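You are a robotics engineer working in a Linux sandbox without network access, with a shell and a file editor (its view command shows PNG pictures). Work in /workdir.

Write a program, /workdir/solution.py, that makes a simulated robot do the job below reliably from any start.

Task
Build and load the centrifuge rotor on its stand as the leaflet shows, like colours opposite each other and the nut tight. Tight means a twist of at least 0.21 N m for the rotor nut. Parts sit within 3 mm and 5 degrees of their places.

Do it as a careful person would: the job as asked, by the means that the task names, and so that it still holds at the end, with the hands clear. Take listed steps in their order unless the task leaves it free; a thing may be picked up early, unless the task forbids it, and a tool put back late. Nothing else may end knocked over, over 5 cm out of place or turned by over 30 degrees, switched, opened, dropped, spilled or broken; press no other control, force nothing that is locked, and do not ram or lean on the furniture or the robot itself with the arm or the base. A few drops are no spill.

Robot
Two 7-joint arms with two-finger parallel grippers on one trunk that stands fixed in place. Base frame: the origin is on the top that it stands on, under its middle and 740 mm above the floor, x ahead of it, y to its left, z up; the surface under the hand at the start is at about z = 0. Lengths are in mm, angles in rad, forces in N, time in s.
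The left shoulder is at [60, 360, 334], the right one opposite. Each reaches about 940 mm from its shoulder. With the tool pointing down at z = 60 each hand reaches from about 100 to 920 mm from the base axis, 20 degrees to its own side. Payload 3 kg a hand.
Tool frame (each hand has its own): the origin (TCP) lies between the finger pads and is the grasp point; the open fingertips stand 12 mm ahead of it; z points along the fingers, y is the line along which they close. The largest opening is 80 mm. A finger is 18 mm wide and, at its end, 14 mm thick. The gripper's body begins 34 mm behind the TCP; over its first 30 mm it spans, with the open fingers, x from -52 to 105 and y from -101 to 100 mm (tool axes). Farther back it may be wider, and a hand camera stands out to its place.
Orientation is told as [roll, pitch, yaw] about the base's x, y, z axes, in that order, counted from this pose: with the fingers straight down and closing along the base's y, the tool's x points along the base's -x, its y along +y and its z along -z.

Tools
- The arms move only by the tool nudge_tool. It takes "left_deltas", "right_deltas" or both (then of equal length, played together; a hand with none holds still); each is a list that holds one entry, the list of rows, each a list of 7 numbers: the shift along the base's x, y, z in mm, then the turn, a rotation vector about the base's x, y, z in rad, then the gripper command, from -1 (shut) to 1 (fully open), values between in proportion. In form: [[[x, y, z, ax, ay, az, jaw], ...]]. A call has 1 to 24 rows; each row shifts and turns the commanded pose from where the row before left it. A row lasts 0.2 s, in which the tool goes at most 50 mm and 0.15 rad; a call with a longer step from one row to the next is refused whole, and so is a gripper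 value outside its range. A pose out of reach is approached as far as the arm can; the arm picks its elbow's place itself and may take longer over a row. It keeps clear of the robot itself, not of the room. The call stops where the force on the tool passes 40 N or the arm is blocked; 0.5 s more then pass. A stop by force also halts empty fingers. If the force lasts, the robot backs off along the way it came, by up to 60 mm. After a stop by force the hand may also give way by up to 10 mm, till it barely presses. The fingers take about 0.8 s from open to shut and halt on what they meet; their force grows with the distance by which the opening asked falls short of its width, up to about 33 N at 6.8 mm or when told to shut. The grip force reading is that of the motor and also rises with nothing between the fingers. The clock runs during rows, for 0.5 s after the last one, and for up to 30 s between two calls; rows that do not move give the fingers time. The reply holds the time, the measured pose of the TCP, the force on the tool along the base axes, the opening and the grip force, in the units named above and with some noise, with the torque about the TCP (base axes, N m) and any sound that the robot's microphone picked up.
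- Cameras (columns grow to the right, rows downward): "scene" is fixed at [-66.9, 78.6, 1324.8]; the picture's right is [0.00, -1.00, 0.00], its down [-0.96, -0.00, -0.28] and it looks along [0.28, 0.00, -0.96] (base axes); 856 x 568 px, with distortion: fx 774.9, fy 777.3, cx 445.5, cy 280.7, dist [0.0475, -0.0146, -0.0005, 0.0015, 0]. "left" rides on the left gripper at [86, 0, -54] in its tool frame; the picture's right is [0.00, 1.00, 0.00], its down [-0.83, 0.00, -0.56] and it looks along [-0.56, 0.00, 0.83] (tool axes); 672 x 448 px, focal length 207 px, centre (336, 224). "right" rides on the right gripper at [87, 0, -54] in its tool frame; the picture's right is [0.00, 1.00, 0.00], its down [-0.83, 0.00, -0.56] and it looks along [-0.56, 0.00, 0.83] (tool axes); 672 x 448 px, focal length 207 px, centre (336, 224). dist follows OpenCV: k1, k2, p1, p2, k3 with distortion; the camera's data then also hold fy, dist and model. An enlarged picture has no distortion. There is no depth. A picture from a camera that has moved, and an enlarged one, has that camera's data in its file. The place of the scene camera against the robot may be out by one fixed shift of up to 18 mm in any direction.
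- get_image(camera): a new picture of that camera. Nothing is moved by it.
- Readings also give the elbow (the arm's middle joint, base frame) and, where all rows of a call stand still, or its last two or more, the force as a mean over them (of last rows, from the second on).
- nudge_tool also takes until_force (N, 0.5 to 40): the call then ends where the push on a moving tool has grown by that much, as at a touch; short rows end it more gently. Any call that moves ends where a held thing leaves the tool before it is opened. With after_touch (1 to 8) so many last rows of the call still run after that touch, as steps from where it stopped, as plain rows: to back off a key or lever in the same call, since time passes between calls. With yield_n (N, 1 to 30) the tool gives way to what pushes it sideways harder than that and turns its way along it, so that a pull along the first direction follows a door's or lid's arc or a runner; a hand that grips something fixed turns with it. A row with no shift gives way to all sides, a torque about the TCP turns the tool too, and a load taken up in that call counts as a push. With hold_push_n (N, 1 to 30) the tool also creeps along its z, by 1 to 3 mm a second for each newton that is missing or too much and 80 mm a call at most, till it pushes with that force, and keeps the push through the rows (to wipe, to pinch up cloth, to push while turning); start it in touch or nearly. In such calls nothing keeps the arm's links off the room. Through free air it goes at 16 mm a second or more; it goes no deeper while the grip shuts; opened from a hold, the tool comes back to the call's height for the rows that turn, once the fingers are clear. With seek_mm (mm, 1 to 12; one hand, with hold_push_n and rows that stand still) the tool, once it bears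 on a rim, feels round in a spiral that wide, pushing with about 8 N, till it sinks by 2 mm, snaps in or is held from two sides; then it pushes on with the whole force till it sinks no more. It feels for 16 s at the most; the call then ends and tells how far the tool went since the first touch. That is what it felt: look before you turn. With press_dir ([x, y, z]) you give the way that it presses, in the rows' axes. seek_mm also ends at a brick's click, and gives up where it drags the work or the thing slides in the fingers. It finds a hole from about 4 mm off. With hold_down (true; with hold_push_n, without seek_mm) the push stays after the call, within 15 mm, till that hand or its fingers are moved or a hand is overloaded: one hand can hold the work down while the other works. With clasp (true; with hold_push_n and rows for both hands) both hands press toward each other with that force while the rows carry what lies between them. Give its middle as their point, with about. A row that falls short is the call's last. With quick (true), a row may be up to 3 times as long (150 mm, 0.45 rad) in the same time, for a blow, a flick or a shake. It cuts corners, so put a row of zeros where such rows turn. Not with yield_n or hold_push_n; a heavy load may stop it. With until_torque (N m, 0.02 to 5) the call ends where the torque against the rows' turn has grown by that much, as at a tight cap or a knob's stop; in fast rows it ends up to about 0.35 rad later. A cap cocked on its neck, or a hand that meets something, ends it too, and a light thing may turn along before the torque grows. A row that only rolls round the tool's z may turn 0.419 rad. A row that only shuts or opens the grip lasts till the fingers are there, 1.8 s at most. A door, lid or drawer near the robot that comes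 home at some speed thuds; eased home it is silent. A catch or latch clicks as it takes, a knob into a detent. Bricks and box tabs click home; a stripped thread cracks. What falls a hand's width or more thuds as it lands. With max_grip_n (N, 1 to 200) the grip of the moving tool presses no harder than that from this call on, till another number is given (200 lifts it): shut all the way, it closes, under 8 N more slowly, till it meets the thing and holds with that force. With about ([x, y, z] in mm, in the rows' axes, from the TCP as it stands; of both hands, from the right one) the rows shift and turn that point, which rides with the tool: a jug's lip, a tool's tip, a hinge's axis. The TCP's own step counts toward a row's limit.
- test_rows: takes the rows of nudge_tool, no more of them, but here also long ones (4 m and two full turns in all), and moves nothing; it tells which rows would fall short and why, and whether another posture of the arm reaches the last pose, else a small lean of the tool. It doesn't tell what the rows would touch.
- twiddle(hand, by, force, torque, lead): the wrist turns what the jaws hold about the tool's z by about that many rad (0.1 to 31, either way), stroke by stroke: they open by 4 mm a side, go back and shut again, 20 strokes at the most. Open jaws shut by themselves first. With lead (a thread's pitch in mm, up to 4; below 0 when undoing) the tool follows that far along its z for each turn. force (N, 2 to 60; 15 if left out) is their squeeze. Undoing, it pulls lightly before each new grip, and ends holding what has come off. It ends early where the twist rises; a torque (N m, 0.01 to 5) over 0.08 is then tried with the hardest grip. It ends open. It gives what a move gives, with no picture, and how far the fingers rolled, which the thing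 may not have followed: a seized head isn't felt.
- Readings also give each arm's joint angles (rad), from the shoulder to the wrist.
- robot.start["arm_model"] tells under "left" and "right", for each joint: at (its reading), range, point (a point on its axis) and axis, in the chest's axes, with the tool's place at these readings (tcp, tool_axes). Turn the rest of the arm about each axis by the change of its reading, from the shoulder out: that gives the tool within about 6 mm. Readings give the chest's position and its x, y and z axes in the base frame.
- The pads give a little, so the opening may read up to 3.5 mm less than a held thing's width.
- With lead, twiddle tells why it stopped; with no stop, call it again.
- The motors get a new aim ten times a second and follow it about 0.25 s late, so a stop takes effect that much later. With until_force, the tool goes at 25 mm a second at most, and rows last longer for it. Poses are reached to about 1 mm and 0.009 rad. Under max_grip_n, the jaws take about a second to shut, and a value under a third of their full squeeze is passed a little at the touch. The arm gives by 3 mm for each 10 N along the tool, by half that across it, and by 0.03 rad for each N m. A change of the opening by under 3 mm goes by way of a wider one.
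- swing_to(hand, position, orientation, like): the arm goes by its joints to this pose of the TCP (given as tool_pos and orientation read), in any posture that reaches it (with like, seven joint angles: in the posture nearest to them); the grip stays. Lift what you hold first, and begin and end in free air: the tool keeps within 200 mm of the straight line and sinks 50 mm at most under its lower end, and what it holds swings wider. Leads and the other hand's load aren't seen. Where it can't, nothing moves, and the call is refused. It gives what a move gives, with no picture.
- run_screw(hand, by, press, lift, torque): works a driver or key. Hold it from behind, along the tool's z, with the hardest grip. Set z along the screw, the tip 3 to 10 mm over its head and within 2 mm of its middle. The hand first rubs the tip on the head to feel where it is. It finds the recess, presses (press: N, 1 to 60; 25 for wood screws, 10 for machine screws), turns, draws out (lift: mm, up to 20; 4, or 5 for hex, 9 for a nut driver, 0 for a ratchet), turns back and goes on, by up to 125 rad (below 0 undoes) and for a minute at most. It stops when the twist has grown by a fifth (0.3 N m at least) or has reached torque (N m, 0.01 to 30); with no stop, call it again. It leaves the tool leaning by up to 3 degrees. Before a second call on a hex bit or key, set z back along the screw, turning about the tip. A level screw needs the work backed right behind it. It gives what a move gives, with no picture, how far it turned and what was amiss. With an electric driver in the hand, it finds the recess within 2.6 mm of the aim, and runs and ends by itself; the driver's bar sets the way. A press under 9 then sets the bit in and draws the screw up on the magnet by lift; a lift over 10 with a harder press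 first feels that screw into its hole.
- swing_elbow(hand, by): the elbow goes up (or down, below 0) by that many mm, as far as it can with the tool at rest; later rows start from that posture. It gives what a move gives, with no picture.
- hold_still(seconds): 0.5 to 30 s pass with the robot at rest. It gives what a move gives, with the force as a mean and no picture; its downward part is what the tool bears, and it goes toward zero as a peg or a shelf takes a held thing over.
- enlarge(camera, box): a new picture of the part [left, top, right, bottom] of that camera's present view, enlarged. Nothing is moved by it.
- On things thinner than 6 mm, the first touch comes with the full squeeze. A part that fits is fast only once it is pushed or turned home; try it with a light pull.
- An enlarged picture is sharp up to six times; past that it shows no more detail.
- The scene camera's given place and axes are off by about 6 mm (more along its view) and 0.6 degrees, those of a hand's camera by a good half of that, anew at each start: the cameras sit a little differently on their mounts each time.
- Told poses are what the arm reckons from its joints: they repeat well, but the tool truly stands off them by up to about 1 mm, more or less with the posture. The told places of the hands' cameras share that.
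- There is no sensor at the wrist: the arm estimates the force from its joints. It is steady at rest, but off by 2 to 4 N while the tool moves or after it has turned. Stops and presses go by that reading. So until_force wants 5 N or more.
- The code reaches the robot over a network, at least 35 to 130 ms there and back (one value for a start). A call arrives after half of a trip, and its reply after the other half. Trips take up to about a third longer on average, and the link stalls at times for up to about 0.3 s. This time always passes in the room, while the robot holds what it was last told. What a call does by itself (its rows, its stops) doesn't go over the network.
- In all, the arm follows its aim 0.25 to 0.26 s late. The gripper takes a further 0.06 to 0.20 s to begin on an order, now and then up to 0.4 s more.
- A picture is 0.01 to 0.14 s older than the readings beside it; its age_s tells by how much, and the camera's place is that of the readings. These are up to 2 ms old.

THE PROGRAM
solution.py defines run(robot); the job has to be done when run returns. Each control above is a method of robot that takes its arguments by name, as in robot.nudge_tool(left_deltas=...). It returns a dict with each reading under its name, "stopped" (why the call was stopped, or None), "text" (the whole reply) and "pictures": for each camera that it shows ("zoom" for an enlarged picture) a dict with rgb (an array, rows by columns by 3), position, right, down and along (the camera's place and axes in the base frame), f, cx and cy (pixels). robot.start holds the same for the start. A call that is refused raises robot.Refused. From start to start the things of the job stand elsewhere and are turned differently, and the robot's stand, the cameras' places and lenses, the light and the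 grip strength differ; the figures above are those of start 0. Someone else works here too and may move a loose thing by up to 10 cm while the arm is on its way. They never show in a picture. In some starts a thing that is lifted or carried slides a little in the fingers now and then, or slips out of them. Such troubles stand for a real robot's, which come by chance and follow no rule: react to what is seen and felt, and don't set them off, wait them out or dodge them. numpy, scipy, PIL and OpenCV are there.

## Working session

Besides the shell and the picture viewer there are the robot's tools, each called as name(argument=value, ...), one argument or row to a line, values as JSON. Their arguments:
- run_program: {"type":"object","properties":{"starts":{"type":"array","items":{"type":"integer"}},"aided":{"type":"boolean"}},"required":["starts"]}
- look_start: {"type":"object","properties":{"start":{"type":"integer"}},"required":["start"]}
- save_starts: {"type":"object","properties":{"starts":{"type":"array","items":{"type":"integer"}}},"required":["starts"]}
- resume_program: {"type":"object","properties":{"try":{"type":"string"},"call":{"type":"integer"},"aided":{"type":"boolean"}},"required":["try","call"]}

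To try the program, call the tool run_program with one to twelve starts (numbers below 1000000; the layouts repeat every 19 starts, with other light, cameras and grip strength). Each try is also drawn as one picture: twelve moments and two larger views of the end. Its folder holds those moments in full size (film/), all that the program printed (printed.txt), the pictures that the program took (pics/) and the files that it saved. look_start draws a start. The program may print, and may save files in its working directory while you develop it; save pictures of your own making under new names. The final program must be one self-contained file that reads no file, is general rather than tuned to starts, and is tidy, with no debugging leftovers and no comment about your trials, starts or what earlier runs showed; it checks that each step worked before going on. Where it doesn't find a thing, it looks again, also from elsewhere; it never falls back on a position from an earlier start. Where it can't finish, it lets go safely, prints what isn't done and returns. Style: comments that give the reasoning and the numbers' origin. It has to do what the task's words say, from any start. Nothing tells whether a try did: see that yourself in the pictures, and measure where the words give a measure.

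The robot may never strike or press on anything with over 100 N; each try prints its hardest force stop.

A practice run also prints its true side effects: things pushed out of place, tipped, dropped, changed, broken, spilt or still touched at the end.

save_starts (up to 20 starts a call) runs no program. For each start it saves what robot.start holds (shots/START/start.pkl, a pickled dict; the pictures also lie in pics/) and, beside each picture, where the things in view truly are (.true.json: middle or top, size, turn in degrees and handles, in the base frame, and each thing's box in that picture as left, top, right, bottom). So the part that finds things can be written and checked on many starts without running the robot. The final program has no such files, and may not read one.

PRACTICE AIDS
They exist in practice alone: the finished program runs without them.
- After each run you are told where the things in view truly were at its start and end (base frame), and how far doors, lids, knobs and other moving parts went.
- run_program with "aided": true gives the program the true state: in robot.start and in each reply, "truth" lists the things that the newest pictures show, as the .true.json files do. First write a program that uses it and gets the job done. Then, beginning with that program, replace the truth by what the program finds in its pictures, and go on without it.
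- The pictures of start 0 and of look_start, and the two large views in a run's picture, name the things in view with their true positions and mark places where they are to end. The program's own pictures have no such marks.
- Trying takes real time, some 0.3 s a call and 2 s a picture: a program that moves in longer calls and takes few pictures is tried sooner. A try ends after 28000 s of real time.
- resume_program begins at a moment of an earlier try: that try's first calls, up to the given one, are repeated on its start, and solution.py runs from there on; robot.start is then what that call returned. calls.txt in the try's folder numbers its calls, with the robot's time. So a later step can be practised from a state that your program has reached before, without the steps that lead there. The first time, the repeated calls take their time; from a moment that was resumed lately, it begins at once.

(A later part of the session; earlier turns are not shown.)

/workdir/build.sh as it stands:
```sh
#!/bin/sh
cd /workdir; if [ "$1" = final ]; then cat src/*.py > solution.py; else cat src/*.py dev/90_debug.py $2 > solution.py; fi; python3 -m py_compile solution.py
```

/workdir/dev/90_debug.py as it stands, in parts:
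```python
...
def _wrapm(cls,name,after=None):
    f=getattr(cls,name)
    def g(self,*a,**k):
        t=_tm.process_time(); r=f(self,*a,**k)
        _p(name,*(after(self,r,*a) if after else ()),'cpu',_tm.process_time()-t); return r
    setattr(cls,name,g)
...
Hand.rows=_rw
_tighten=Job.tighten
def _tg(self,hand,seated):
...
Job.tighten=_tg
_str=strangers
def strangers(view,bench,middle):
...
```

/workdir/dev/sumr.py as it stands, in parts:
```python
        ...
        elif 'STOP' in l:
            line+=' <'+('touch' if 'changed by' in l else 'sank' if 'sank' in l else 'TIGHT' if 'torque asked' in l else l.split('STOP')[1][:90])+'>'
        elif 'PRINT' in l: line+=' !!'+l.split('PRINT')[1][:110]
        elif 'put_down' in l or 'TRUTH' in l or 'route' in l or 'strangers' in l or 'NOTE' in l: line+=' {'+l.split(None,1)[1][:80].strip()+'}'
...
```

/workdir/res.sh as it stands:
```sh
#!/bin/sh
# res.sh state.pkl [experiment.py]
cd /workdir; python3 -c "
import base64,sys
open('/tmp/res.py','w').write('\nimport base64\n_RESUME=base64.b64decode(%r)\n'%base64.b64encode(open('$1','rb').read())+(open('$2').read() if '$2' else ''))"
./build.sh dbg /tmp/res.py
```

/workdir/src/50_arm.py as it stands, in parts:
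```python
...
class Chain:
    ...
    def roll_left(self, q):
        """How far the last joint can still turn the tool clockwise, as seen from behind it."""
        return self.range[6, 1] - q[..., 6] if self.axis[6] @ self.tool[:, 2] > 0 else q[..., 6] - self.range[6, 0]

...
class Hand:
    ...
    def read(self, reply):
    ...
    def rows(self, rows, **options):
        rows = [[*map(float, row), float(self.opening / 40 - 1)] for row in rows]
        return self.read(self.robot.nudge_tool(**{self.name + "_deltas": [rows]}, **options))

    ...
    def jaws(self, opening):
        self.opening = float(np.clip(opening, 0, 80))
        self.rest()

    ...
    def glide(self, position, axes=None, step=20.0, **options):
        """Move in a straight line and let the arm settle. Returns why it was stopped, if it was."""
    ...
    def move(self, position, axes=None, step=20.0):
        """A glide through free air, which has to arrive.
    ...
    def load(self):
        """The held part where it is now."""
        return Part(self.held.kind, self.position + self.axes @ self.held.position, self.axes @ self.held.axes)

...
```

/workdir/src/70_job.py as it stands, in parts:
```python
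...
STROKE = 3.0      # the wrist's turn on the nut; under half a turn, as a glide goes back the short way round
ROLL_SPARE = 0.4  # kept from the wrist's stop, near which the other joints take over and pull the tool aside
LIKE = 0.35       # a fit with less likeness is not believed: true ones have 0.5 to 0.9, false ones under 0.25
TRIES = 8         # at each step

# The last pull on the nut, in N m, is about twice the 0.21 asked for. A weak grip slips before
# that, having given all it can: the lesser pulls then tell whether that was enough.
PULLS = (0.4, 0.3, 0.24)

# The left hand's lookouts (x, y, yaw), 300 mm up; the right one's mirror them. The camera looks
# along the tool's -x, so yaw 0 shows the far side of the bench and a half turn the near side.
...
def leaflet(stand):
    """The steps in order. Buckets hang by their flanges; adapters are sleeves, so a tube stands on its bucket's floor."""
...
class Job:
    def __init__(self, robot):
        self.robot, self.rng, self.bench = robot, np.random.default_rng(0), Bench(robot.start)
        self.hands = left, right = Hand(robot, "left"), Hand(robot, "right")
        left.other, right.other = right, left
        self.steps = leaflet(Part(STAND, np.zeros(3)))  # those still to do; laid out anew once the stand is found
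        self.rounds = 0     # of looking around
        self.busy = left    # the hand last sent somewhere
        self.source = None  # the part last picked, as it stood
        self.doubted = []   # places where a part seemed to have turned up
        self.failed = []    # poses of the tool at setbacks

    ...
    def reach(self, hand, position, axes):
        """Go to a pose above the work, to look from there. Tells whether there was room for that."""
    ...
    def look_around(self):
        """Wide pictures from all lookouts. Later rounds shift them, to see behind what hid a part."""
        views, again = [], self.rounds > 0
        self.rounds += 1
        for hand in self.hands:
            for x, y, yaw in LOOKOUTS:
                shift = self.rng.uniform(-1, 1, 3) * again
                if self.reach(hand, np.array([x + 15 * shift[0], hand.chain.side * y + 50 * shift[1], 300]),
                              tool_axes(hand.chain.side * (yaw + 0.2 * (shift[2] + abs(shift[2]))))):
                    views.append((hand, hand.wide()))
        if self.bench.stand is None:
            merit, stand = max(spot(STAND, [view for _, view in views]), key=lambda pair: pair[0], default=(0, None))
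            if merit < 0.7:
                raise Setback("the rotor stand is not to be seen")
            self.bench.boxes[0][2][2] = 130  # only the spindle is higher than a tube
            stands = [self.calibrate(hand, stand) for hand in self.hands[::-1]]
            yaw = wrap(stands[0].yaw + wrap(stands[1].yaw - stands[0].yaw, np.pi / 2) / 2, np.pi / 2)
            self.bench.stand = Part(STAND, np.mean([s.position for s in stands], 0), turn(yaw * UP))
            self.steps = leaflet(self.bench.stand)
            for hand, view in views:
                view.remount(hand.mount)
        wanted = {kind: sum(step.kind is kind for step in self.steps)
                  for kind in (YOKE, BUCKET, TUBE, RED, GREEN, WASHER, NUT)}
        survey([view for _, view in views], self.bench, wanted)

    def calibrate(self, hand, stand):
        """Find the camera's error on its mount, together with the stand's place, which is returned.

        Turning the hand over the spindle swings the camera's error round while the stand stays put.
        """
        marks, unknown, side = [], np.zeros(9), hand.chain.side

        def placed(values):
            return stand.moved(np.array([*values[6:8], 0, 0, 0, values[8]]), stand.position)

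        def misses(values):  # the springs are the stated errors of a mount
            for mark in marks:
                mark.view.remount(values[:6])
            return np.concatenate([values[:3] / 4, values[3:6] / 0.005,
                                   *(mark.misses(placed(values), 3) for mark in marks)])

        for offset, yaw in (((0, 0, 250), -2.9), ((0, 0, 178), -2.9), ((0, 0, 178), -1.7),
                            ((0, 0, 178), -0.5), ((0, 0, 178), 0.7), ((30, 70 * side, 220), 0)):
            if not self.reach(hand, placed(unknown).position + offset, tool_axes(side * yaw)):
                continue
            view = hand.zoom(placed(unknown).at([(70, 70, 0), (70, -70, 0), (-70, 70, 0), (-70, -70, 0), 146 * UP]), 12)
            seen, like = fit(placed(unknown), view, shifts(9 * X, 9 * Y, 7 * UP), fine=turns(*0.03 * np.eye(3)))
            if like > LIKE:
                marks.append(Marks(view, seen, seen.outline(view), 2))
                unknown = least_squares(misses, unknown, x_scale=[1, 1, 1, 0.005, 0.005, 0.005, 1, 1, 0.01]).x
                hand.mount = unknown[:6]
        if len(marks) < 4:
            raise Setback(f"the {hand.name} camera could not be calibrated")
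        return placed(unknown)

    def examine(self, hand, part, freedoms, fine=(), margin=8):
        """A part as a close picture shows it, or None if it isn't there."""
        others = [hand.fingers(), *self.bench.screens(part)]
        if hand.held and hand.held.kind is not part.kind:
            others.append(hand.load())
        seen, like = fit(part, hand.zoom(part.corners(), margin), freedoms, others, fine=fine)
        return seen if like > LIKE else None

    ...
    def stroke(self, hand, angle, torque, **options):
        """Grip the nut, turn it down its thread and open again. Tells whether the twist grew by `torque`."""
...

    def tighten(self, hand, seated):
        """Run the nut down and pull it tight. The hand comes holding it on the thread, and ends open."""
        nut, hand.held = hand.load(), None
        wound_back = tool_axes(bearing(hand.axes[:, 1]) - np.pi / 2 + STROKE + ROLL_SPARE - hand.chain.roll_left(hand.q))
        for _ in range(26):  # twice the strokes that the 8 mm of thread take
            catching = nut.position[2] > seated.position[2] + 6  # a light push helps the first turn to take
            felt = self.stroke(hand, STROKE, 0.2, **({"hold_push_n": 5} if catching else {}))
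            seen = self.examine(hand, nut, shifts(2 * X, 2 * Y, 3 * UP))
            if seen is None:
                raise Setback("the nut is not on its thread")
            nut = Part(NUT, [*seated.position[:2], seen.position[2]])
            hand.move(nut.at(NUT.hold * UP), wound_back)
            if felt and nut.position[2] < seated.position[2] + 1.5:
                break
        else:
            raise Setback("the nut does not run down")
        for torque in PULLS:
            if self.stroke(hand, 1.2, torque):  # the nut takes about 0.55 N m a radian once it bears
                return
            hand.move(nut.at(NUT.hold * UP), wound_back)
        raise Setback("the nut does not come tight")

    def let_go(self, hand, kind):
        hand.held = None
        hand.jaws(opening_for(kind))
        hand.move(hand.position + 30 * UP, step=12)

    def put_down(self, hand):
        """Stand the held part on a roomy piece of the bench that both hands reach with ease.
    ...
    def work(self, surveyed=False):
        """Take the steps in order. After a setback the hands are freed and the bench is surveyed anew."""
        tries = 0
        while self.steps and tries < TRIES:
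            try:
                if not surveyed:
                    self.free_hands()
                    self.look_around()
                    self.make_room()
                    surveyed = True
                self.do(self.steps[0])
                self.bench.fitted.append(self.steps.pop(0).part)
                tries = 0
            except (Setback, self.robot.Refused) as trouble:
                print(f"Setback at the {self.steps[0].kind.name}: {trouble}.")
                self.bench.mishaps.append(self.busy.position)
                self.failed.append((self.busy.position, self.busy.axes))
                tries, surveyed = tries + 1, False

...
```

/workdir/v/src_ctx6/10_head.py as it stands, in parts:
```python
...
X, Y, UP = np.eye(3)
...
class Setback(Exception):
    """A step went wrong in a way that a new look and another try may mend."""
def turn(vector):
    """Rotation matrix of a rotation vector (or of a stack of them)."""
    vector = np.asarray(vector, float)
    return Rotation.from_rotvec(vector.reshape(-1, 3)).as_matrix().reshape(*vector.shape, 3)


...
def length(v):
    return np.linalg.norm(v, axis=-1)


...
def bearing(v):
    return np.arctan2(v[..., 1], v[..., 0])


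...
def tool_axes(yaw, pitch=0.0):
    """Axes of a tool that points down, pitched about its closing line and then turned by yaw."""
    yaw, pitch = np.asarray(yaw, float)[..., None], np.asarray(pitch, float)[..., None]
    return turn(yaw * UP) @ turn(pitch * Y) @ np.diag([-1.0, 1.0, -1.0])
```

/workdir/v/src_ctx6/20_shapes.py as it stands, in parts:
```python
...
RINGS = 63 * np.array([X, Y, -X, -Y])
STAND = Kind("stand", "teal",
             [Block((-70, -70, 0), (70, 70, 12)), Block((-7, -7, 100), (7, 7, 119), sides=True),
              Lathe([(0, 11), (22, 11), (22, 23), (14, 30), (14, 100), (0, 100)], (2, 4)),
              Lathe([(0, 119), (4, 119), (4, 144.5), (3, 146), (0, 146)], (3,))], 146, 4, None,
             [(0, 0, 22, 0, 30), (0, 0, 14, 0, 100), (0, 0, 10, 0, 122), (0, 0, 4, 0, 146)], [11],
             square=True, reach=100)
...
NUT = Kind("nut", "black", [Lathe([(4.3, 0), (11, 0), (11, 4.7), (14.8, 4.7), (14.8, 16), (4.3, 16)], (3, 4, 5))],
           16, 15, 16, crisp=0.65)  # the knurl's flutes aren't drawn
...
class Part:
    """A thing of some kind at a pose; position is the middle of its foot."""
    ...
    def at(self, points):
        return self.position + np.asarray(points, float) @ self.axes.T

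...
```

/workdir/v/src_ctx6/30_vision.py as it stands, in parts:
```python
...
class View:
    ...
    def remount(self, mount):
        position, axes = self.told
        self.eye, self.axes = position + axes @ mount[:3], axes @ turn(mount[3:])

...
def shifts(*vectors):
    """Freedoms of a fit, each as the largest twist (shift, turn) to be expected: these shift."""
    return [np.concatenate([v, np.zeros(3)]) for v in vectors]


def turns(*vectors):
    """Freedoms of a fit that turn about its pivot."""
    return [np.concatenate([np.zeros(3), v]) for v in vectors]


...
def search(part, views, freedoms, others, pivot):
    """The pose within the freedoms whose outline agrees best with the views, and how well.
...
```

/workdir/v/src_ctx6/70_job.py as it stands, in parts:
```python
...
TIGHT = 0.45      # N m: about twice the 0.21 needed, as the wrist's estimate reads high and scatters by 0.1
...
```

```bash
cd /workdir; python3 dev/sumr.py runs/039_start53; sed -n '/STEP 2/,/STEP 3/p' runs/039_start53/log.txt | cut -c1-200
```

```text
== runs/039_start53
[161] 1 washer  c2 r-135/26 1:.7 2:.53 3:.69 grip(-1.5 1.5 t26.0) <touch> {put_down [230.0, 183.0, 0.0] cpu 0.76} r75/0 4:.7 5:.49 6:.5 grip(0.0 0.5 t0.26) 7:.61 8:.68
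[221] 2 nut     c43 r90/0 9:.83 10:.74 11:.74 grip(0.0 0.5 t0.4) 12:.6 <touch> 13:.71 14:.77 15:.77 < right stopped in row 22 (right hand): the torque grew by the amount asked; the commanded > 16:.74 < right stopped in row 4 (right hand): the torque grew by the amount asked; the commanded p> 17:.74 18:.78 19:.77 20:.75 < right stopped in row 11 (right hand): the torque grew by the amount asked; the commanded > 21:.75 < right stopped in row 2 (right hand): the torque grew by the amount asked; the commanded p> 22:.77 < right stopped in row 5 (right hand): the torque grew by the amount asked; the commanded p> 23:.75 24:.74 25:.77 26:.78 27:.78 28:.78 < right stopped in row 2 (right hand): the torque grew by the amount asked; the commanded p> 29:.76 < right stopped in row 3 (right hand): the torque grew by the amount asked; the commanded p> 30:.6 {NOTE stand [0.0, 0.56, 0.0] 0.18} 31:.81
[497] 3 bucket  c174 l-30/0 32:.82 33:.69 34:.71 grip(0.0 0.0 t0.42) 35:.7 36:.81
[527] 4 bucket  c197 l-45/26 37:.82 38:.73 39:.75 grip(0.3 -0.6 t25.9) 40:.69 <touch> 41:.81
[561] 5 bucket  c219 r15/0 42:.74 43:.61 44:.64 grip(0.0 0.0 t0.24) 45:.61 <touch> 46:.67
[593] 6 bucket  c242 l0/13 47:.8 48:.79 49:.8 grip(-0.1 0.5 t13.4) 50:.71 51:.84
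[630] 7 red ada c266 l-75/0 52:.01 !! Setback at the red adapter: things have been moved near the red adapter. l-180/0
[682] 7 red ada c308 l-105/0 53:.82 54:.7 55:.71 grip(0.0 0.4 t0.42) 56:.76 57:.84
[728] 8 red ada c334 l-75/0 58:.87 59:.71 60:.71 grip(0.0 0.0 t0.23) 61:.83 62:.89
[755] 9 green a c357 l-180/0 63:.81 64:.71 65:.73 grip(0.0 -0.1 t0.11) 66:.81 67:.88
[783] 10 green  c378 l-105/0 68:.81 69:.67 70:.7 grip(0.0 0.1 t0.23) 71:.75 72:.85
[806] 11 tube   c399 r60/0 73:.7 74:.83 75:.89 grip(0.0 0.2 t0.11) 76:.83 77:.79
[839] 12 tube   c422 r60/0 78:.71 79:.85 80:.91 grip(0.0 0.2 t0.0) 81:.77 82:.73 !! left 0
[221] STEP 2 nut call 43
[221] plan_pick nut [138.85, 117.92, 0.0] right yaw 90.0 lean 0.0 cost 1.19 [0.52, 0.54, 0.78, 2.38, -0.83, 0.51, 0.42] cpu 2.4
[237]   fit 9 nut 0.83 top [137.83, 117.72, 16.0] d [-1.03, -0.21, 0.0] turn [0.0, 0.0, 0.0]
[240]   glide right at [137.5, 117.5, 38.0] miss [-0.33, -0.22, 0.0] rot [0.11, 0.0, 0.3] F [2.8, -0.7, -3.4] w 45.9
[241]   glide right at [137.8, 118.1, 16.2] miss [-0.03, 0.38, 0.2] rot [0.0, 0.0, 0.3] F [0.5, -1.2, 2.7] w 45.9
[244]   glide right at [138.4, 117.4, 61.0] miss [0.2, -0.4, -0.3] rot 0 F [-0.4, 1.6, 0.8] w 29.2
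[244] plan_put held [-0.03, 0.38, 16.3] right yaw -224.85 lean 0.4 cost 0.69 [0.94, -0.07, 0.0, 2.61, -0.01, 0.61, -1.41] cpu 0.02
[249]   fit 10 nut 0.74 top [315.27, -9.14, 179.08] d [0.28, 0.28, 1.48] turn [0.0, 0.0, 0.0]
[249]   fit 11 nut 0.74 top [315.2, -9.09, 179.03] d [0.21, 0.33, -0.57] turn [0.08, 0.08, 0.0]
[249] check_grip held [-0.03, -0.02, 16.82] tilt 0.4 cpu 0.36
[249]   fit 12 yoke 0.6 top [315.2, -9.82, 127.21] d [-0.04, -0.05, -0.79] turn [0.0, 0.0, 0.37]
[251]   glide right at [315.0, -10.4, 172.5] miss [-0.12, -0.63, 0.47] rot [-0.28, -0.29, -0.02] F [0.5, -1.3, 0.8] w 29.2
[252]   glide right at [315.1, -10.0, 167.9] miss [-0.02, -0.23, -0.13] rot [0.24, 0.25, -0.02] F [0.3, -0.2, 0.4] w 29.2
[253]   glide right at [315.1, -9.7, 164.7] miss [-0.02, 0.07, -0.33] rot [-0.28, -0.29, -0.02] F [1.9, -0.1, 1.2] w 29.2
[254]   STOP right stopped in row 4 (right hand): the force on the tool changed by as much as was asked; the commanded pose now lies on the row's line, as far along as the tool got [314.8, -10.1, 160.
[254]   glide right at [314.8, -10.1, 160.0] miss [-0.3, -0.4, 0.47] rot 0 F [-1.9, -0.1, -1.1] w 29.2
[260]   roll [315.2, -10.5, 159.3] F [-3.8, -3.7, 7.4] grip 21.0 w 29.2
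[262] stroke 3.0 0.2 False [0.79, -0.02, 0.15, 2.62, 0.02, 0.55, 1.56] cpu 0.02
[262]   fit 13 nut 0.71 top [315.52, -10.5, 157.86] d [0.64, -0.35, -1.32] turn [0.0, 0.0, 0.0]
[270]   glide right at [314.4, -9.7, 159.1] miss [-0.83, 0.07, 1.24] rot [-0.2, -0.03, 0.34] F [-2.2, -1.1, 0.1] w 46.2
[278]   roll [315.1, -10.5, 158.2] F [-5.7, 0.1, 4.5] grip 20.8 w 28.6
[279] stroke 3.0 0.2 False [0.7, -0.02, 0.24, 2.62, 0.03, 0.54, 1.62] cpu 0.02
[279]   fit 14 nut 0.77 top [315.2, -10.3, 157.85] d [-0.04, -0.53, -0.01] turn [0.0, 0.0, 0.0]
[286]   glide right at [315.0, -9.4, 158.2] miss [-0.23, 0.37, 0.35] rot [-0.27, 0.14, -0.12] F [0.8, 0.8, 0.1] w 45.6
[293]   roll [315.3, -10.5, 157.7] F [-0.5, -2.2, 3.7] grip 21.1 w 29.2
[295] stroke 3.0 0.2 False [0.64, -0.02, 0.3, 2.62, 0.0, 0.54, 1.66] cpu 0.02
[295]   fit 15 nut 0.77 top [314.97, -9.91, 157.5] d [-0.26, -0.15, -0.35] turn [0.0, 0.0, 0.0]
[303]   glide right at [315.0, -9.6, 158.6] miss [-0.23, 0.17, 1.1] rot [-0.05, -0.2, 0.34] F [-0.3, -0.3, 0.6] w 46.2
[312]   STOP right stopped in row 22 (right hand): the torque grew by the amount asked; the commanded pose is now the measured one [315.4, -10.4, 158.0] F [-3.6, 0.4, 3.0] w 29.2 []
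[312]   roll [315.4, -10.4, 158.0] F [-3.6, 0.4, 3.0] grip 21.3 w 29.2
[313] stroke 3.0 0.2 True [0.6, -0.02, 0.34, 2.62, 0.01, 0.54, 1.25] cpu 0.02
[313]   fit 16 nut 0.74 top [315.02, -10.17, 156.66] d [-0.21, -0.4, -0.84] turn [0.0, 0.0, 0.0]
[320]   glide right at [315.3, -10.4, 157.6] miss [0.07, -0.63, 0.94] rot [-0.24, 0.02, 0.17] F [0.9, 1.6, 0.1] w 46.2
[323]   STOP right stopped in row 4 (right hand): the torque grew by the amount asked; the commanded pose is now the measured one [315.0, -10.7, 157.5] F [-1.6, -0.1, 0.2] w 29.2 []
[323]   roll [315.0, -10.7, 157.5] F [-1.6, -0.1, 0.2] grip 21.1 w 29.2
[324] stroke 3.0 0.2 True [0.62, -0.02, 0.32, 2.62, 0.01, 0.55, -1.02] cpu 0.01
[324]   fit 17 nut 0.74 top [314.56, -9.62, 156.35] d [-0.67, 0.15, -0.31] turn [0.0, 0.0, 0.0]
[326]   glide right at [315.3, -9.8, 156.7] miss [0.07, -0.03, 0.35] rot [0.17, 0.07, -0.12] F [-0.8, -0.4, 1.0] w 46.2
[333]   roll [314.7, -9.9, 156.0] F [-4.6, 0.2, 4.2] grip 20.9 w 28.6
[335] stroke 3.0 0.2 False [0.56, -0.02, 0.38, 2.62, 0.0, 0.54, 1.66] cpu 0.02
[335]   fit 18 nut 0.78 top [315.2, -9.98, 156.07] d [-0.04, -0.21, -0.28] turn [0.0, 0.0, 0.0]
[343]   glide right at [314.6, -9.5, 156.2] miss [-0.63, 0.27, 0.13] rot [-0.14, -0.27, 0.05] F [0.1, -1.1, 1.3] w 45.6
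[350]   roll [315.5, -10.8, 155.6] F [-5.7, -5.0, 2.3] grip 21.3 w 29.2
[350] stroke 3.0 0.2 False [0.54, -0.01, 0.4, 2.62, 0.02, 0.54, 1.64] cpu 0.02
[350]   fit 19 nut 0.77 top [315.09, -10.01, 155.58] d [-0.15, -0.24, -0.5] turn [0.0, 0.0, 0.0]
[358]   glide right at [315.4, -10.0, 156.7] miss [0.17, -0.23, 1.12] rot [-0.06, 0.25, -0.18] F [-1.0, -0.4, -0.6] w 46.2
[367]   roll [314.8, -9.9, 155.9] F [-5.5, 2.1, 4.6] grip 20.9 w 29.2
[368] stroke 3.0 0.2 False [0.51, -0.02, 0.43, 2.62, 0.01, 0.53, 1.65] cpu 0.02
[368]   fit 20 nut 0.75 top [315.39, -10.43, 154.78] d [0.15, -0.66, -0.8] turn [0.0, 0.0, 0.0]
[376]   glide right at [315.4, -9.4, 153.5] miss [0.17, 0.37, -1.28] rot [-0.09, -0.08, -0.12] F [-0.8, 0.3, 0.6] w 46.2
[381]   STOP right stopped in row 11 (right hand): the torque grew by the amount asked; the commanded pose is now the measured one [314.8, -9.9, 153.2] F [-2.1, 1.0, 0.0] w 28.9 []
[381]   roll [314.8, -9.9, 153.2] F [-2.1, 1.0, 0.0] grip 21.2 w 28.9
[382] stroke 3.0 0.2 True [0.52, -0.0, 0.42, 2.62, -0.01, 0.53, -0.1] cpu 0.01
[382]   fit 21 nut 0.75 top [314.77, -10.02, 155.07] d [-0.47, -0.25, 0.29] turn [0.0, 0.0, 0.0]
[386]   glide right at [315.2, -10.0, 155.2] miss [-0.03, -0.23, 0.13] rot [0.03, -0.2, 0.28] F [-0.4, 0.0, 1.8] w 45.9
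[388]   STOP right stopped in row 2 (right hand): the torque grew by the amount asked; the commanded pose is now the measured one [314.9, -10.3, 155.1] F [1.5, 0.6, 0.0] w 29.2 []
[388]   roll [314.9, -10.3, 155.1] F [1.5, 0.6, 0.0] grip 21.2 w 29.2
[389] stroke 3.0 0.2 True [0.53, -0.01, 0.42, 2.62, 0.0, 0.53, -1.27] cpu 0.01
[389]   fit 22 nut 0.77 top [314.67, -9.83, 154.44] d [-0.56, -0.06, -0.63] turn [0.0, 0.0, 0.0]
[390]   glide right at [314.9, -9.7, 154.9] miss [-0.33, 0.07, 0.46] rot [-0.1, -0.24, 0.05] F [0.2, 0.4, 0.0] w 46.2
[394]   STOP right stopped in row 5 (right hand): the torque grew by the amount asked; the commanded pose is now the measured one [314.9, -9.9, 154.6] F [-1.2, -0.1, -0.4] w 29.2 []
[394]   roll [314.9, -9.9, 154.6] F [-1.2, -0.1, -0.4] grip 21.0 w 29.2
[395] stroke 3.0 0.2 True [0.52, -0.01, 0.42, 2.62, 0.0, 0.53, -0.8] cpu 0.01
[395]   fit 23 nut 0.75 top [314.94, -10.15, 155.06] d [-0.3, -0.38, 0.62] turn [0.0, 0.0, 0.0]
[397]   glide right at [315.0, -9.7, 155.2] miss [-0.23, 0.07, 0.14] rot [-0.1, 0.29, -0.35] F [-0.2, -1.1, -1.6] w 46.2
[404]   roll [314.8, -10.1, 154.5] F [-9.5, 0.9, 4.8] grip 20.8 w 29.2
[405] stroke 3.0 0.2 False [0.49, -0.01, 0.45, 2.62, 0.01, 0.53, 1.65] cpu 0.02
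[405]   fit 24 nut 0.74 top [315.15, -9.93, 154.26] d [-0.08, -0.16, -0.8] turn [0.0, 0.0, 0.0]
[413]   glide right at [315.8, -9.9, 155.4] miss [0.57, -0.13, 1.14] rot [0.22, 0.19, 0.05] F [-1.0, -0.6, 0.5] w 46.2
[419]   roll [315.0, -9.8, 154.3] F [-8.4, 2.8, 3.1] grip 21.0 w 29.2
[420] stroke 3.0 0.2 False [0.49, -0.01, 0.46, 2.62, 0.0, 0.53, 1.65] cpu 0.02
[420]   fit 25 nut 0.77 top [315.29, -10.4, 153.24] d [0.05, -0.63, -1.01] turn [0.0, 0.0, 0.0]
[428]   glide right at [315.3, -9.6, 152.5] miss [0.07, 0.17, -0.74] rot [-0.14, -0.27, -0.12] F [0.0, 0.3, 1.1] w 46.2
[434]   roll [315.2, -10.1, 151.8] F [-9.3, 1.3, 4.8] grip 20.9 w 28.6
[435] stroke 3.0 0.2 False [0.49, -0.0, 0.45, 2.62, 0.02, 0.53, 1.64] cpu 0.03
[435]   fit 26 nut 0.78 top [315.25, -10.31, 153.0] d [0.01, -0.54, -0.24] turn [0.0, 0.0, 0.0]
[443]   glide right at [315.6, -9.7, 152.1] miss [0.37, 0.07, -0.9] rot [0.16, -0.01, -0.06] F [0.1, -1.3, -0.2] w 45.6
[450]   roll [314.9, -10.0, 151.3] F [-6.6, 1.9, 3.5] grip 21.3 w 29.2
[451] stroke 3.0 0.2 False [0.48, -0.0, 0.46, 2.62, 0.0, 0.53, 1.65] cpu 0.03
[451]   fit 27 nut 0.78 top [315.07, -10.14, 152.2] d [-0.16, -0.37, -0.8] turn [0.0, 0.0, 0.0]
[459]   glide right at [315.7, -10.6, 151.6] miss [0.47, -0.83, -0.6] rot [-0.28, 0.06, 0.17] F [0.5, 1.0, -0.4] w 46.2
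[466]   roll [315.0, -9.9, 151.7] F [-8.7, 0.5, 3.0] grip 20.8 w 29.6
[466] stroke 3.0 0.2 False [0.48, -0.0, 0.46, 2.62, 0.01, 0.52, 1.64] cpu 0.02
[466]   fit 28 nut 0.78 top [315.12, -10.03, 151.81] d [-0.12, -0.26, -0.39] turn [0.0, 0.0, 0.0]
[474]   glide right at [315.7, -10.1, 151.6] miss [0.47, -0.33, -0.21] rot [-0.2, 0.06, -0.35] F [-1.1, -0.4, -0.2] w 46.6
[476]   STOP right stopped in row 2 (right hand): the torque grew by the amount asked; the commanded pose is now the measured one [315.2, -10.4, 151.8] F [-0.2, -1.2, 0.1] w 28.6 []
[476]   roll [315.2, -10.4, 151.8] F [-0.2, -1.2, 0.1] grip 21.3 w 28.6
[477] stroke 3.0 0.2 True [0.48, -0.0, 0.46, 2.62, 0.0, 0.53, -1.27] cpu 0.01
[477]   fit 29 nut 0.76 top [314.94, -10.03, 151.53] d [-0.29, -0.26, -0.28] turn [0.0, 0.0, 0.0]
[478]   glide right at [315.0, -9.2, 152.0] miss [-0.23, 0.57, 0.47] rot [-0.24, 0.1, -0.18] F [0.8, -1.4, -0.1] w 45.6
[487]   roll [315.1, -9.7, 152.1] F [-1.8, 1.4, -1.1] grip 20.9 w 28.9
[488] stroke 1.2 0.4 False [0.48, -0.0, 0.46, 2.62, 0.0, 0.52, -0.14] cpu 0.03
[491]   glide right at [315.1, -9.3, 151.5] miss [-0.13, 0.47, -0.03] rot [-0.16, 0.01, 0.45] F [0.4, 1.1, -1.6] w 45.9
[493]   STOP right stopped in row 3 (right hand): the torque grew by the amount asked; the commanded pose is now the measured one [314.8, -9.6, 151.1] F [-0.4, -1.5, 1.0] w 28.6 []
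[493]   roll [314.8, -9.6, 151.1] F [-0.4, -1.5, 1.0] grip 20.6 w 28.6
[494] stroke 1.2 0.3 True [0.48, 0.0, 0.46, 2.62, 0.0, 0.52, -1.31] cpu 0.01
[494]   fit 30 stand 0.6 top [315.24, -9.21, 146.0] d [0.0, 0.56, 0.0] turn [0.0, 0.0, 0.18]
[494]   NOTE stand [0.0, 0.56, 0.0] 0.18
[497]   glide right at [314.8, -10.1, 181.0] miss [0.0, -0.5, -0.1] rot 0 F [-0.7, 2.1, 2.1] w 45.6
[497]   fit 31 nut 0.81 top [315.3, -10.02, 151.91] d [0.06, -0.25, -0.09] turn [0.0, 0.0, 0.0]
[497] STEP 3 bucket call 174
```

View /workdir/runs/039_start53/film.png

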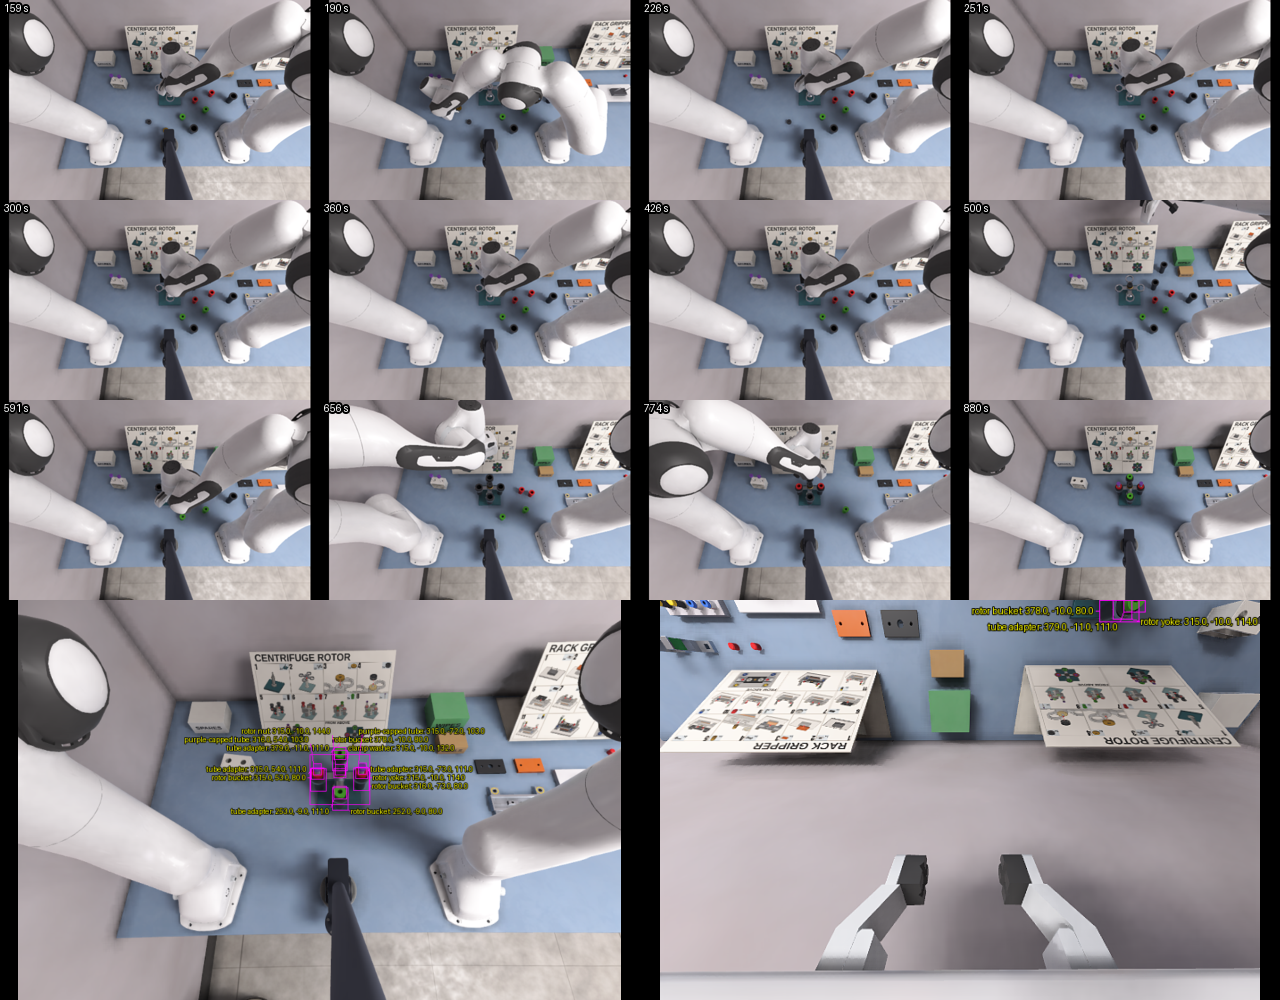

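```bash
cd /workdir && grep PRINT runs/038_start53/log.txt | cut -c1-200 | head -16; ls -l --time-style=full-iso runs/039_start53 | awk '{print $7,$9}' | grep -v "pkl" | sed -n '1,200p' | awk 'NR%6==0' ; nproc; uptime
```

```text
[385] PRINT [{'name': 'rotor nut', 'centre': [315.0, -10.0, 145.0], 'size': [30.0, 30.0, 16.0], 'yaw': 59.0, 'tilt': 0, 'foot_top_z': [137.0, 153.0]}]
[385] PRINT [('nut', 59.0), ('stand', -90.0)] 0.65 [314.3, -10.3, 153.0]
[395] PRINT air 0.05 went 0.41 Mz -0.15 w 44.5 g 0.0
[396] PRINT air 0.1 went 0.40 Mz -0.07 w 44.5 g 0.0
[398] PRINT air 0.15 went 0.40 Mz 0.12 w 44.5 g 0.1
[399] PRINT air 0.2 went 0.39 Mz -0.29 w 44.5 g 0.1
[401] PRINT air 0.3 went 0.40 Mz 0.26 w 44.5 g 0.1
[413] PRINT run went 2.90 Mz 0.24 w 29.9 g 6.1 [('nut', -106.0), ('stand', -90.0)]
[429] PRINT run went 2.91 Mz 0.22 w 29.9 g 4.7 [('nut', 97.0), ('stand', -90.0)]
[444] PRINT grip 5 went 0.80 Mz 0.17 w 29.6 g 5.7 [('nut', 96.0), ('stand', -90.0)]
[445] PRINT     went 0.20 Mz 0.15 w 29.9 g 5.9
[446] PRINT     went 0.20 Mz 0.23 w 28.9 g 3.6
[446] PRINT     went 0.20 Mz 0.09 w 29.9 g 5.3
[447] PRINT     went 0.20 Mz 0.03 w 29.6 g 4.9
[447] PRINT [('nut', 95.0), ('stand', -90.0)]
[458] PRINT grip 8 went 0.80 Mz 0.10 w 28.9 g 7.1 [('nut', 90.0), ('stand', -90.0)]
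05:14:06.870934760 fit002.jpg
05:15:20.513241438 fit008.jpg
05:17:16.495142274 fit014.jpg
05:20:04.967567960 fit020.jpg
05:22:43.656495624 fit026.jpg
05:26:12.147118219 fit032.jpg
05:27:53.275933413 fit038.jpg
05:28:42.947068375 fit044.jpg
05:29:41.457716733 fit050.jpg
05:32:23.065367476 fit056.jpg
05:33:30.214036843 fit062.jpg
05:34:27.771937857 fit068.jpg
05:35:30.385228880 fit074.jpg
05:36:22.534303590 fit080.jpg
05:13:13.612938509 solution.py
2
 05:39:13 up  9:42,  0 users,  load average: 0.00, 0.03, 0.00
```

```bash
cd /workdir && for d in runs/03[01]_* runs/02[6-9]_* runs/036_*; do a=$(ls -l --time-style=full-iso $d/fit*.jpg | awk '{print $7}' | sort | sed -n '1p;$p' | cut -c1-8 | tr '\n' ' '); echo $d $a $(tail -1 $d/calls.txt); done
```

```text
runs/030_start24 03:09:30 03:14:09 390 762.6 s enlarge
runs/031_start41 03:19:09 03:46:41 477 891.8 s swing_to
runs/031_start48 03:19:14 03:44:20 490 905.3 s swing_to
runs/031_start49 03:19:09 03:59:26 933 1499.5 s swing_to
runs/031_start53 03:19:08 03:34:31 391 707.7 s swing_to
runs/026_start24 02:06:25 02:06:25 165 395.8 s nudge_tool
runs/027_start24 02:09:42 02:11:16 202 457.1 s nudge_tool
runs/028_start24 02:12:50 02:15:46 271 576.4 s get_image
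runs/029_start24 02:41:35 02:56:24 798 1456.2 s swing_to
runs/036_start53 04:31:38 04:46:00 188 583.0 s enlarge
```

```bash
cd /workdir && cat > /tmp/exp.py <<'E'
def _T(job,h):
    r=job.robot.get_image(camera=h.name); T=r.get('truth') or []
    T=T.get('things',T) if isinstance(T,dict) else T
    return [(t['name'][6:],t['centre'][:2],t['yaw'],t['tilt']) for t in T if t['name'] in('rotor stand',)]
def _experiment(job):
    h=job.hands[1]; st=job.bench.stand
    h.move(h.position+50*UP); h.move(np.array([315-63,-10,200.]),tool_axes(1.57)); h.jaws(0)
    h.move(np.array([315-63,-10,112.]),step=10)
    r=h.rows(np.zeros((4,6))); f0=np.array(r['right_mean force']); print('base',f0,_T(job,h))
    for i in range(9):
        r=h.rows([[0,1.25,0,0,0,0]]*2+[[0]*6]*3)
        print(i,h.position,(np.array(r['right_mean force'])-f0).round(1),r['stopped'],_T(job,h) if i>2 else '')
        if r['stopped']: break
    h.glide(h.position-8*Y); h.glide(h.position+60*UP)
E
./res.sh runs/036_start53/state_043.pkl /tmp/exp.py
```

```text
(no output)
```

resume_program(
  try="036_start53",
  call=177,
  aided=true,
)

```text
start 53: the program crashed; ended at 394 s after 6 calls; force stops 1, the hardest at 40 N; side effects: cr nut is still touched; picture: runs/040_start53/film.png
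truly, at the start (base frame, mm): rotor yoke middle [305.0, 163.0, 14.0], turned -90.0 degrees; clamp washer middle [86.0, 16.0, 4.0], turned 13.0 degrees; rotor bucket middle [80.0, -135.0, 43.0], turned 157.0 degrees; tube adapter middle [268.0, -167.0, 23.0], turned -161.0 degrees; rotor bucket middle [268.0, -382.0, 43.0], turned -124.0 degrees; tube adapter middle [159.0, -83.0, 23.0], turned 38.0 degrees; rotor bucket middle [364.0, -169.0, 43.0], turned -142.0 degrees; tube adapter middle [312.0, -274.0, 23.0], turned -161.0 degrees; rotor bucket middle [495.0, -237.0, 43.0], turned -86.0 degrees; tube adapter middle [202.0, -224.0, 23.0], turned -42.0 degrees; purple-capped tube middle [392.0, 294.0, 64.0], turned -98.0 degrees; purple-capped tube middle [398.0, 342.0, 64.0], turned -98.0 degrees; rotor nut middle [138.0, 118.0, 8.0], turned 125.0 degrees; leaflet middle [579.0, 34.0, 133.0], turned -90.0 degrees; carton of wipes middle [595.0, -390.0, 38.0], turned -90.0 degrees; carton of seals middle [480.0, -395.0, 20.0], turned -90.0 degrees
truly, at the end (base frame, mm): rotor yoke middle [315.0, -10.0, 114.0], turned -90.0 degrees; clamp washer middle [315.0, -10.0, 132.0], turned 26.0 degrees; rotor bucket middle [80.0, -135.0, 43.0], turned 157.0 degrees; rotor bucket middle [268.0, -382.0, 43.0], turned -124.0 degrees; tube adapter middle [159.0, -83.0, 23.0], turned 38.0 degrees; rotor bucket middle [364.0, -169.0, 43.0], turned -142.0 degrees; rotor bucket middle [495.0, -237.0, 43.0], turned -86.0 degrees; tube adapter middle [202.0, -224.0, 23.0], turned -42.0 degrees; purple-capped tube middle [392.0, 294.0, 64.0], turned -98.0 degrees; purple-capped tube middle [398.0, 342.0, 64.0], turned -98.0 degrees; rotor nut middle [315.0, -10.0, 145.0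], turned 59.0 degrees; rotor stand middle [315.0, -10.0, 73.0], turned -90.0 degrees; leaflet middle [579.0, 34.0, 133.0], turned -90.0 degrees; tube stand middle [395.0, 318.0, 33.0], turned -98.0 degrees
Traceback (most recent call last):
  File "solution.py", line 1777, in run
    if _RESUME: return globals().get('_experiment',lambda j:(j.work(True),j.withdraw(),print('left',len(j.steps))))(_resume(robot))
                       ~~~~~~~~~~~~~~~~~~~~~~~~~~~~~~~~~~~~~~~~~~~~~~~~~~~~~~~~~~~~~~~~~~~~~~~~~~~~~~~~~~~~~~~~~~~~^^^^^^^^^^^^^^^^
  File "solution.py", line 1791, in _experiment
    h.move(np.array([315-63,-10,112.]),step=10)
    ~~~~~~^^^^^^^^^^^^^^^^^^^^^^^^^^^^^^^^^^^^^
  File "solution.py", line 908, in move
    raise Setback(f"the {self.name} hand was stopped ({stopped})")
<run_path>.Setback: the right hand was stopped (stopped in row 10 (right hand): the force on the tool passed its limit at 40 N (the readings are from after the stop); the commanded pose is now the measured one)
```

```bash
cd /workdir && sed -i 's/tool_axes(1.57)/tool_axes(0.55)/; s/-10,112\./-10,115./' /tmp/exp.py && ./res.sh runs/036_start53/state_043.pkl /tmp/exp.py
```

```text
(no output)
```

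resume_program(
  try="036_start53",
  call=177,
  aided=true,
)

```text
start 53: the program ran to its end; ended at 411 s after 25 calls; force stops 0; side effects: none; picture: runs/041_start53/film.png
truly, at the start (base frame, mm): rotor yoke middle [305.0, 163.0, 14.0], turned -90.0 degrees; clamp washer middle [86.0, 16.0, 4.0], turned 13.0 degrees; rotor bucket middle [80.0, -135.0, 43.0], turned 157.0 degrees; tube adapter middle [268.0, -167.0, 23.0], turned -161.0 degrees; rotor bucket middle [268.0, -382.0, 43.0], turned -124.0 degrees; tube adapter middle [159.0, -83.0, 23.0], turned 38.0 degrees; rotor bucket middle [364.0, -169.0, 43.0], turned -142.0 degrees; tube adapter middle [312.0, -274.0, 23.0], turned -161.0 degrees; rotor bucket middle [495.0, -237.0, 43.0], turned -86.0 degrees; tube adapter middle [202.0, -224.0, 23.0], turned -42.0 degrees; purple-capped tube middle [392.0, 294.0, 64.0], turned -98.0 degrees; purple-capped tube middle [398.0, 342.0, 64.0], turned -98.0 degrees; rotor nut middle [138.0, 118.0, 8.0], turned 125.0 degrees; leaflet middle [579.0, 34.0, 133.0], turned -90.0 degrees; carton of wipes middle [595.0, -390.0, 38.0], turned -90.0 degrees; carton of seals middle [480.0, -395.0, 20.0], turned -90.0 degrees
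truly, at the end (base frame, mm): rotor yoke middle [312.0, -6.0, 114.0], turned -98.0 degrees; clamp washer middle [312.0, -6.0, 132.0], turned 17.0 degrees; rotor bucket middle [80.0, -135.0, 43.0], turned 157.0 degrees; tube adapter middle [268.0, -167.0, 23.0], turned -161.0 degrees; rotor bucket middle [268.0, -382.0, 43.0], turned -124.0 degrees; tube adapter middle [159.0, -83.0, 23.0], turned 38.0 degrees; rotor bucket middle [364.0, -169.0, 43.0], turned -142.0 degrees; tube adapter middle [312.0, -274.0, 23.0], turned -161.0 degrees; rotor bucket middle [495.0, -237.0, 43.0], turned -86.0 degrees; tube adapter middle [202.0, -224.0, 23.0], turned -42.0 degrees; purple-capped tube middle [392.0, 294.0, 64.0], turned -98.0 degrees; purple-capped tube middle [398.0, 342.0, 64.0], turned -98.0 degrees; rotor nut middle [312.0, -6.0, 145.0], turned 55.0 degrees; rotor stand middle [312.0, -6.0, 73.0], turned -94.0 degrees; leaflet middle [579.0, 34.0, 133.0], turned -90.0 degrees; tube stand middle [395.0, 318.0, 33.0], turned -98.0 degrees
base [-2.18 -1.72  2.68] [('stand', [315.0, -10.0], -90.0, 0)]
0 [251.9  -7.2 115. ] [ 0.8  0.7 -0.3] None 
1 [252.1  -4.5 115.2] [-0.4  1.  -1.1] None 
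2 [252.5  -2.5 115.1] [ 2.5  0.1 -0.3] None 
3 [252.5  -1.6 115.5] [ 0.7 -6.   0.7] None [('stand', [315.0, -10.0], -90.0, 0)]
4 [252.6  -0.6 115. ] [  1.4 -11.6   2.7] None [('stand', [315.0, -10.0], -90.0, 0)]
5 [252.3   1.3 114.9] [  0.1 -12.1   2.7] None [('stand', [314.0, -9.0], -91.0, 0)]
6 [252.1   3.4 114.9] [  0.9 -14.1   4.4] None [('stand', [314.0, -8.0], -92.0, 0)]
7 [251.8   5.8 114.9] [  1.9 -13.8   3.2] None [('stand', [313.0, -7.0], -93.0, 0)]
8 [251.6   8.7 114.8] [  1.7 -12.1   3.8] None [('stand', [312.0, -6.0], -94.0, 0)]
```

```bash
cd /workdir && python3 - <<'E'
p='src/70_job.py'; s=open(p).read()
old=s[s.index("    def tighten(self, hand, seated):"):s.index("    def let_go(self, hand, kind):")]
new='''    def tighten(self, hand, seated):
        """Run the nut down and pull it tight. The hand comes holding it on the thread, and ends open.

        A side load can raise the twist for a moment, and a weak grip slips before it reaches TIGHT.
        So the last millimetre, under two strokes of thread, gets four strokes or two that end in a stop.
        """
        nut, hand.held, owed = hand.load(), None, 4
        yaw = bearing(hand.axes[:, 1]) - np.pi / 2
        wound_back = tool_axes(yaw + STROKE + ROLL_SPARE - hand.chain.roll_left(hand.q))
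        for _ in range(30):  # twice the strokes that the 8 mm of thread take
            height = nut.position[2] - seated.position[2]
            push = {"hold_push_n": 5} if height > 6 else {}  # helps the first turn to take
            felt = self.stroke(hand, STROKE, TIGHT, **push)
            seen = self.examine(hand, nut, shifts(2 * X, 2 * Y, 3 * UP))
            if seen is None:
                raise Setback("the nut is not on its thread")
            nut = Part(NUT, [*seated.position[:2], seen.position[2]])
            hand.move(nut.at(NUT.hold * UP), wound_back)
            if nut.position[2] < seated.position[2] + 1:
                owed -= 2 if felt else 1
            if owed <= 0:
                break
        else:
            raise Setback("the nut does not run down")
        if not any(self.stroke(hand, 0.8, torque) for torque in PROOFS):
            raise Setback("the nut does not come tight")

'''
s=s.replace(old,new)
s=s.replace('''
# The last pull on the nut, in N m, is about twice the 0.21 asked for. A weak grip slips before
# that, having given all it can: the lesser pulls then tell whether that was enough.
PULLS = (0.4, 0.3, 0.24)
''','')
s=s.replace('''LIKE = 0.35 ''','''TIGHT = 0.4       # N m: about twice the 0.21 asked for, and far under the 1.4 that turn the stand on the bench
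PROOFS = (0.3, 0.27, 0.24)  # N m: the nut is tight if it bears one of these in a slow pull
LIKE = 0.35 ''')
s=s.replace('''            self.bench.stand = Part(STAND, np.mean([s.position for s in stands], 0), turn(yaw * UP))
            self.steps = leaflet(self.bench.stand)
            for hand, view in views:
                view.remount(hand.mount)
''','''            self.lay_out(Part(STAND, np.mean([s.position for s in stands], 0), turn(yaw * UP)))
            for hand, view in views:
                view.remount(hand.mount)
        else:
            self.follow_rotor()
''')
s=s.replace('''    def calibrate(self, hand, stand):
''','''    def lay_out(self, stand):
        """Set all seats, filled or not, on the stand as it is."""
        steps, done = leaflet(stand), len(self.bench.fitted)
        steps[done].tries = self.steps[0].tries
        self.bench.stand, self.bench.fitted, self.steps = stand, [step.part for step in steps[:done]], steps[done:]

    def follow_rotor(self):
        """The stand is loose on the bench and the yoke has 4 degrees of play: if they shift, the seats go along."""
        base, hand = (self.bench.fitted or [self.bench.stand])[0], self.busy
        if self.reach(hand, self.bench.stand.top + 50 * UP, tool_axes(-2.0 * hand.chain.side)):
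            seen = self.examine(hand, base, shifts(12 * X, 12 * Y) + turns(0.15 * UP), margin=12)
            if seen and length(seen.at(RINGS) - base.at(RINGS)).max() > 1.5:  # less may be the picture's error
                self.lay_out(Part(STAND, seen.position * (1, 1, 0), seen.axes))

    def calibrate(self, hand, stand):
''')
s=s.replace('''                self.bench.fitted.append(self.steps.pop(0).part)
                tries = 0
''','''                self.bench.fitted.append(self.steps.pop(0).part)
                tries = 0
                if self.bench.fitted[-1].kind is NUT:
                    self.follow_rotor()
''')
s=s.replace("self.steps = leaflet(Part(STAND, np.zeros(3)))  # those still to do; laid out anew once the stand is found","self.steps = leaflet(Part(STAND, np.zeros(3)))  # those still to do; laid out once the stand is found")
open(p,'w').write(s)
p='dev/90_debug.py'; s=open(p).read()
a=s.index("_tighten=Job.tighten"); b=s.index("_str=strangers")
s=s[:a]+"_wrapm(Job,'lay_out',lambda s,r,st:['NOTE',st.position,np.degrees(st.yaw)])\n"+s[b:]
open(p,'w').write(s)
p='dev/sumr.py'; s=open(p).read()
s=s.replace("'TIGHT' if 'torque asked' in l","'TQ'+re.search(r'row (\\d+)',l).group(1) if 'torque grew' in l")
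s=s.replace("        elif 'PRINT' in l","        elif ' roll ' in l and 'grip' not in line[-400:].split('<touch>')[-1]: line+=' grip'+l.split('grip')[1].split()[0]\n        elif 'PRINT' in l")
open(p,'w').write(s)
E
./build.sh; python3 dev/sumr.py runs/039_start53 | sed -n 3p
```

```text
[221] 2 nut     c43 r90/0 9:.83 10:.74 11:.74 grip(0.0 0.5 t0.4) 12:.6 <touch> grip21.0 13:.71 14:.77 15:.77 <TQ22> 16:.74 <TQ4> 17:.74 18:.78 19:.77 20:.75 <TQ11> 21:.75 <TQ2> 22:.77 <TQ5> 23:.75 24:.74 25:.77 26:.78 27:.78 28:.78 <TQ2> 29:.76 <TQ3> 30:.6 {NOTE stand [0.0, 0.56, 0.0] 0.18} 31:.81
```

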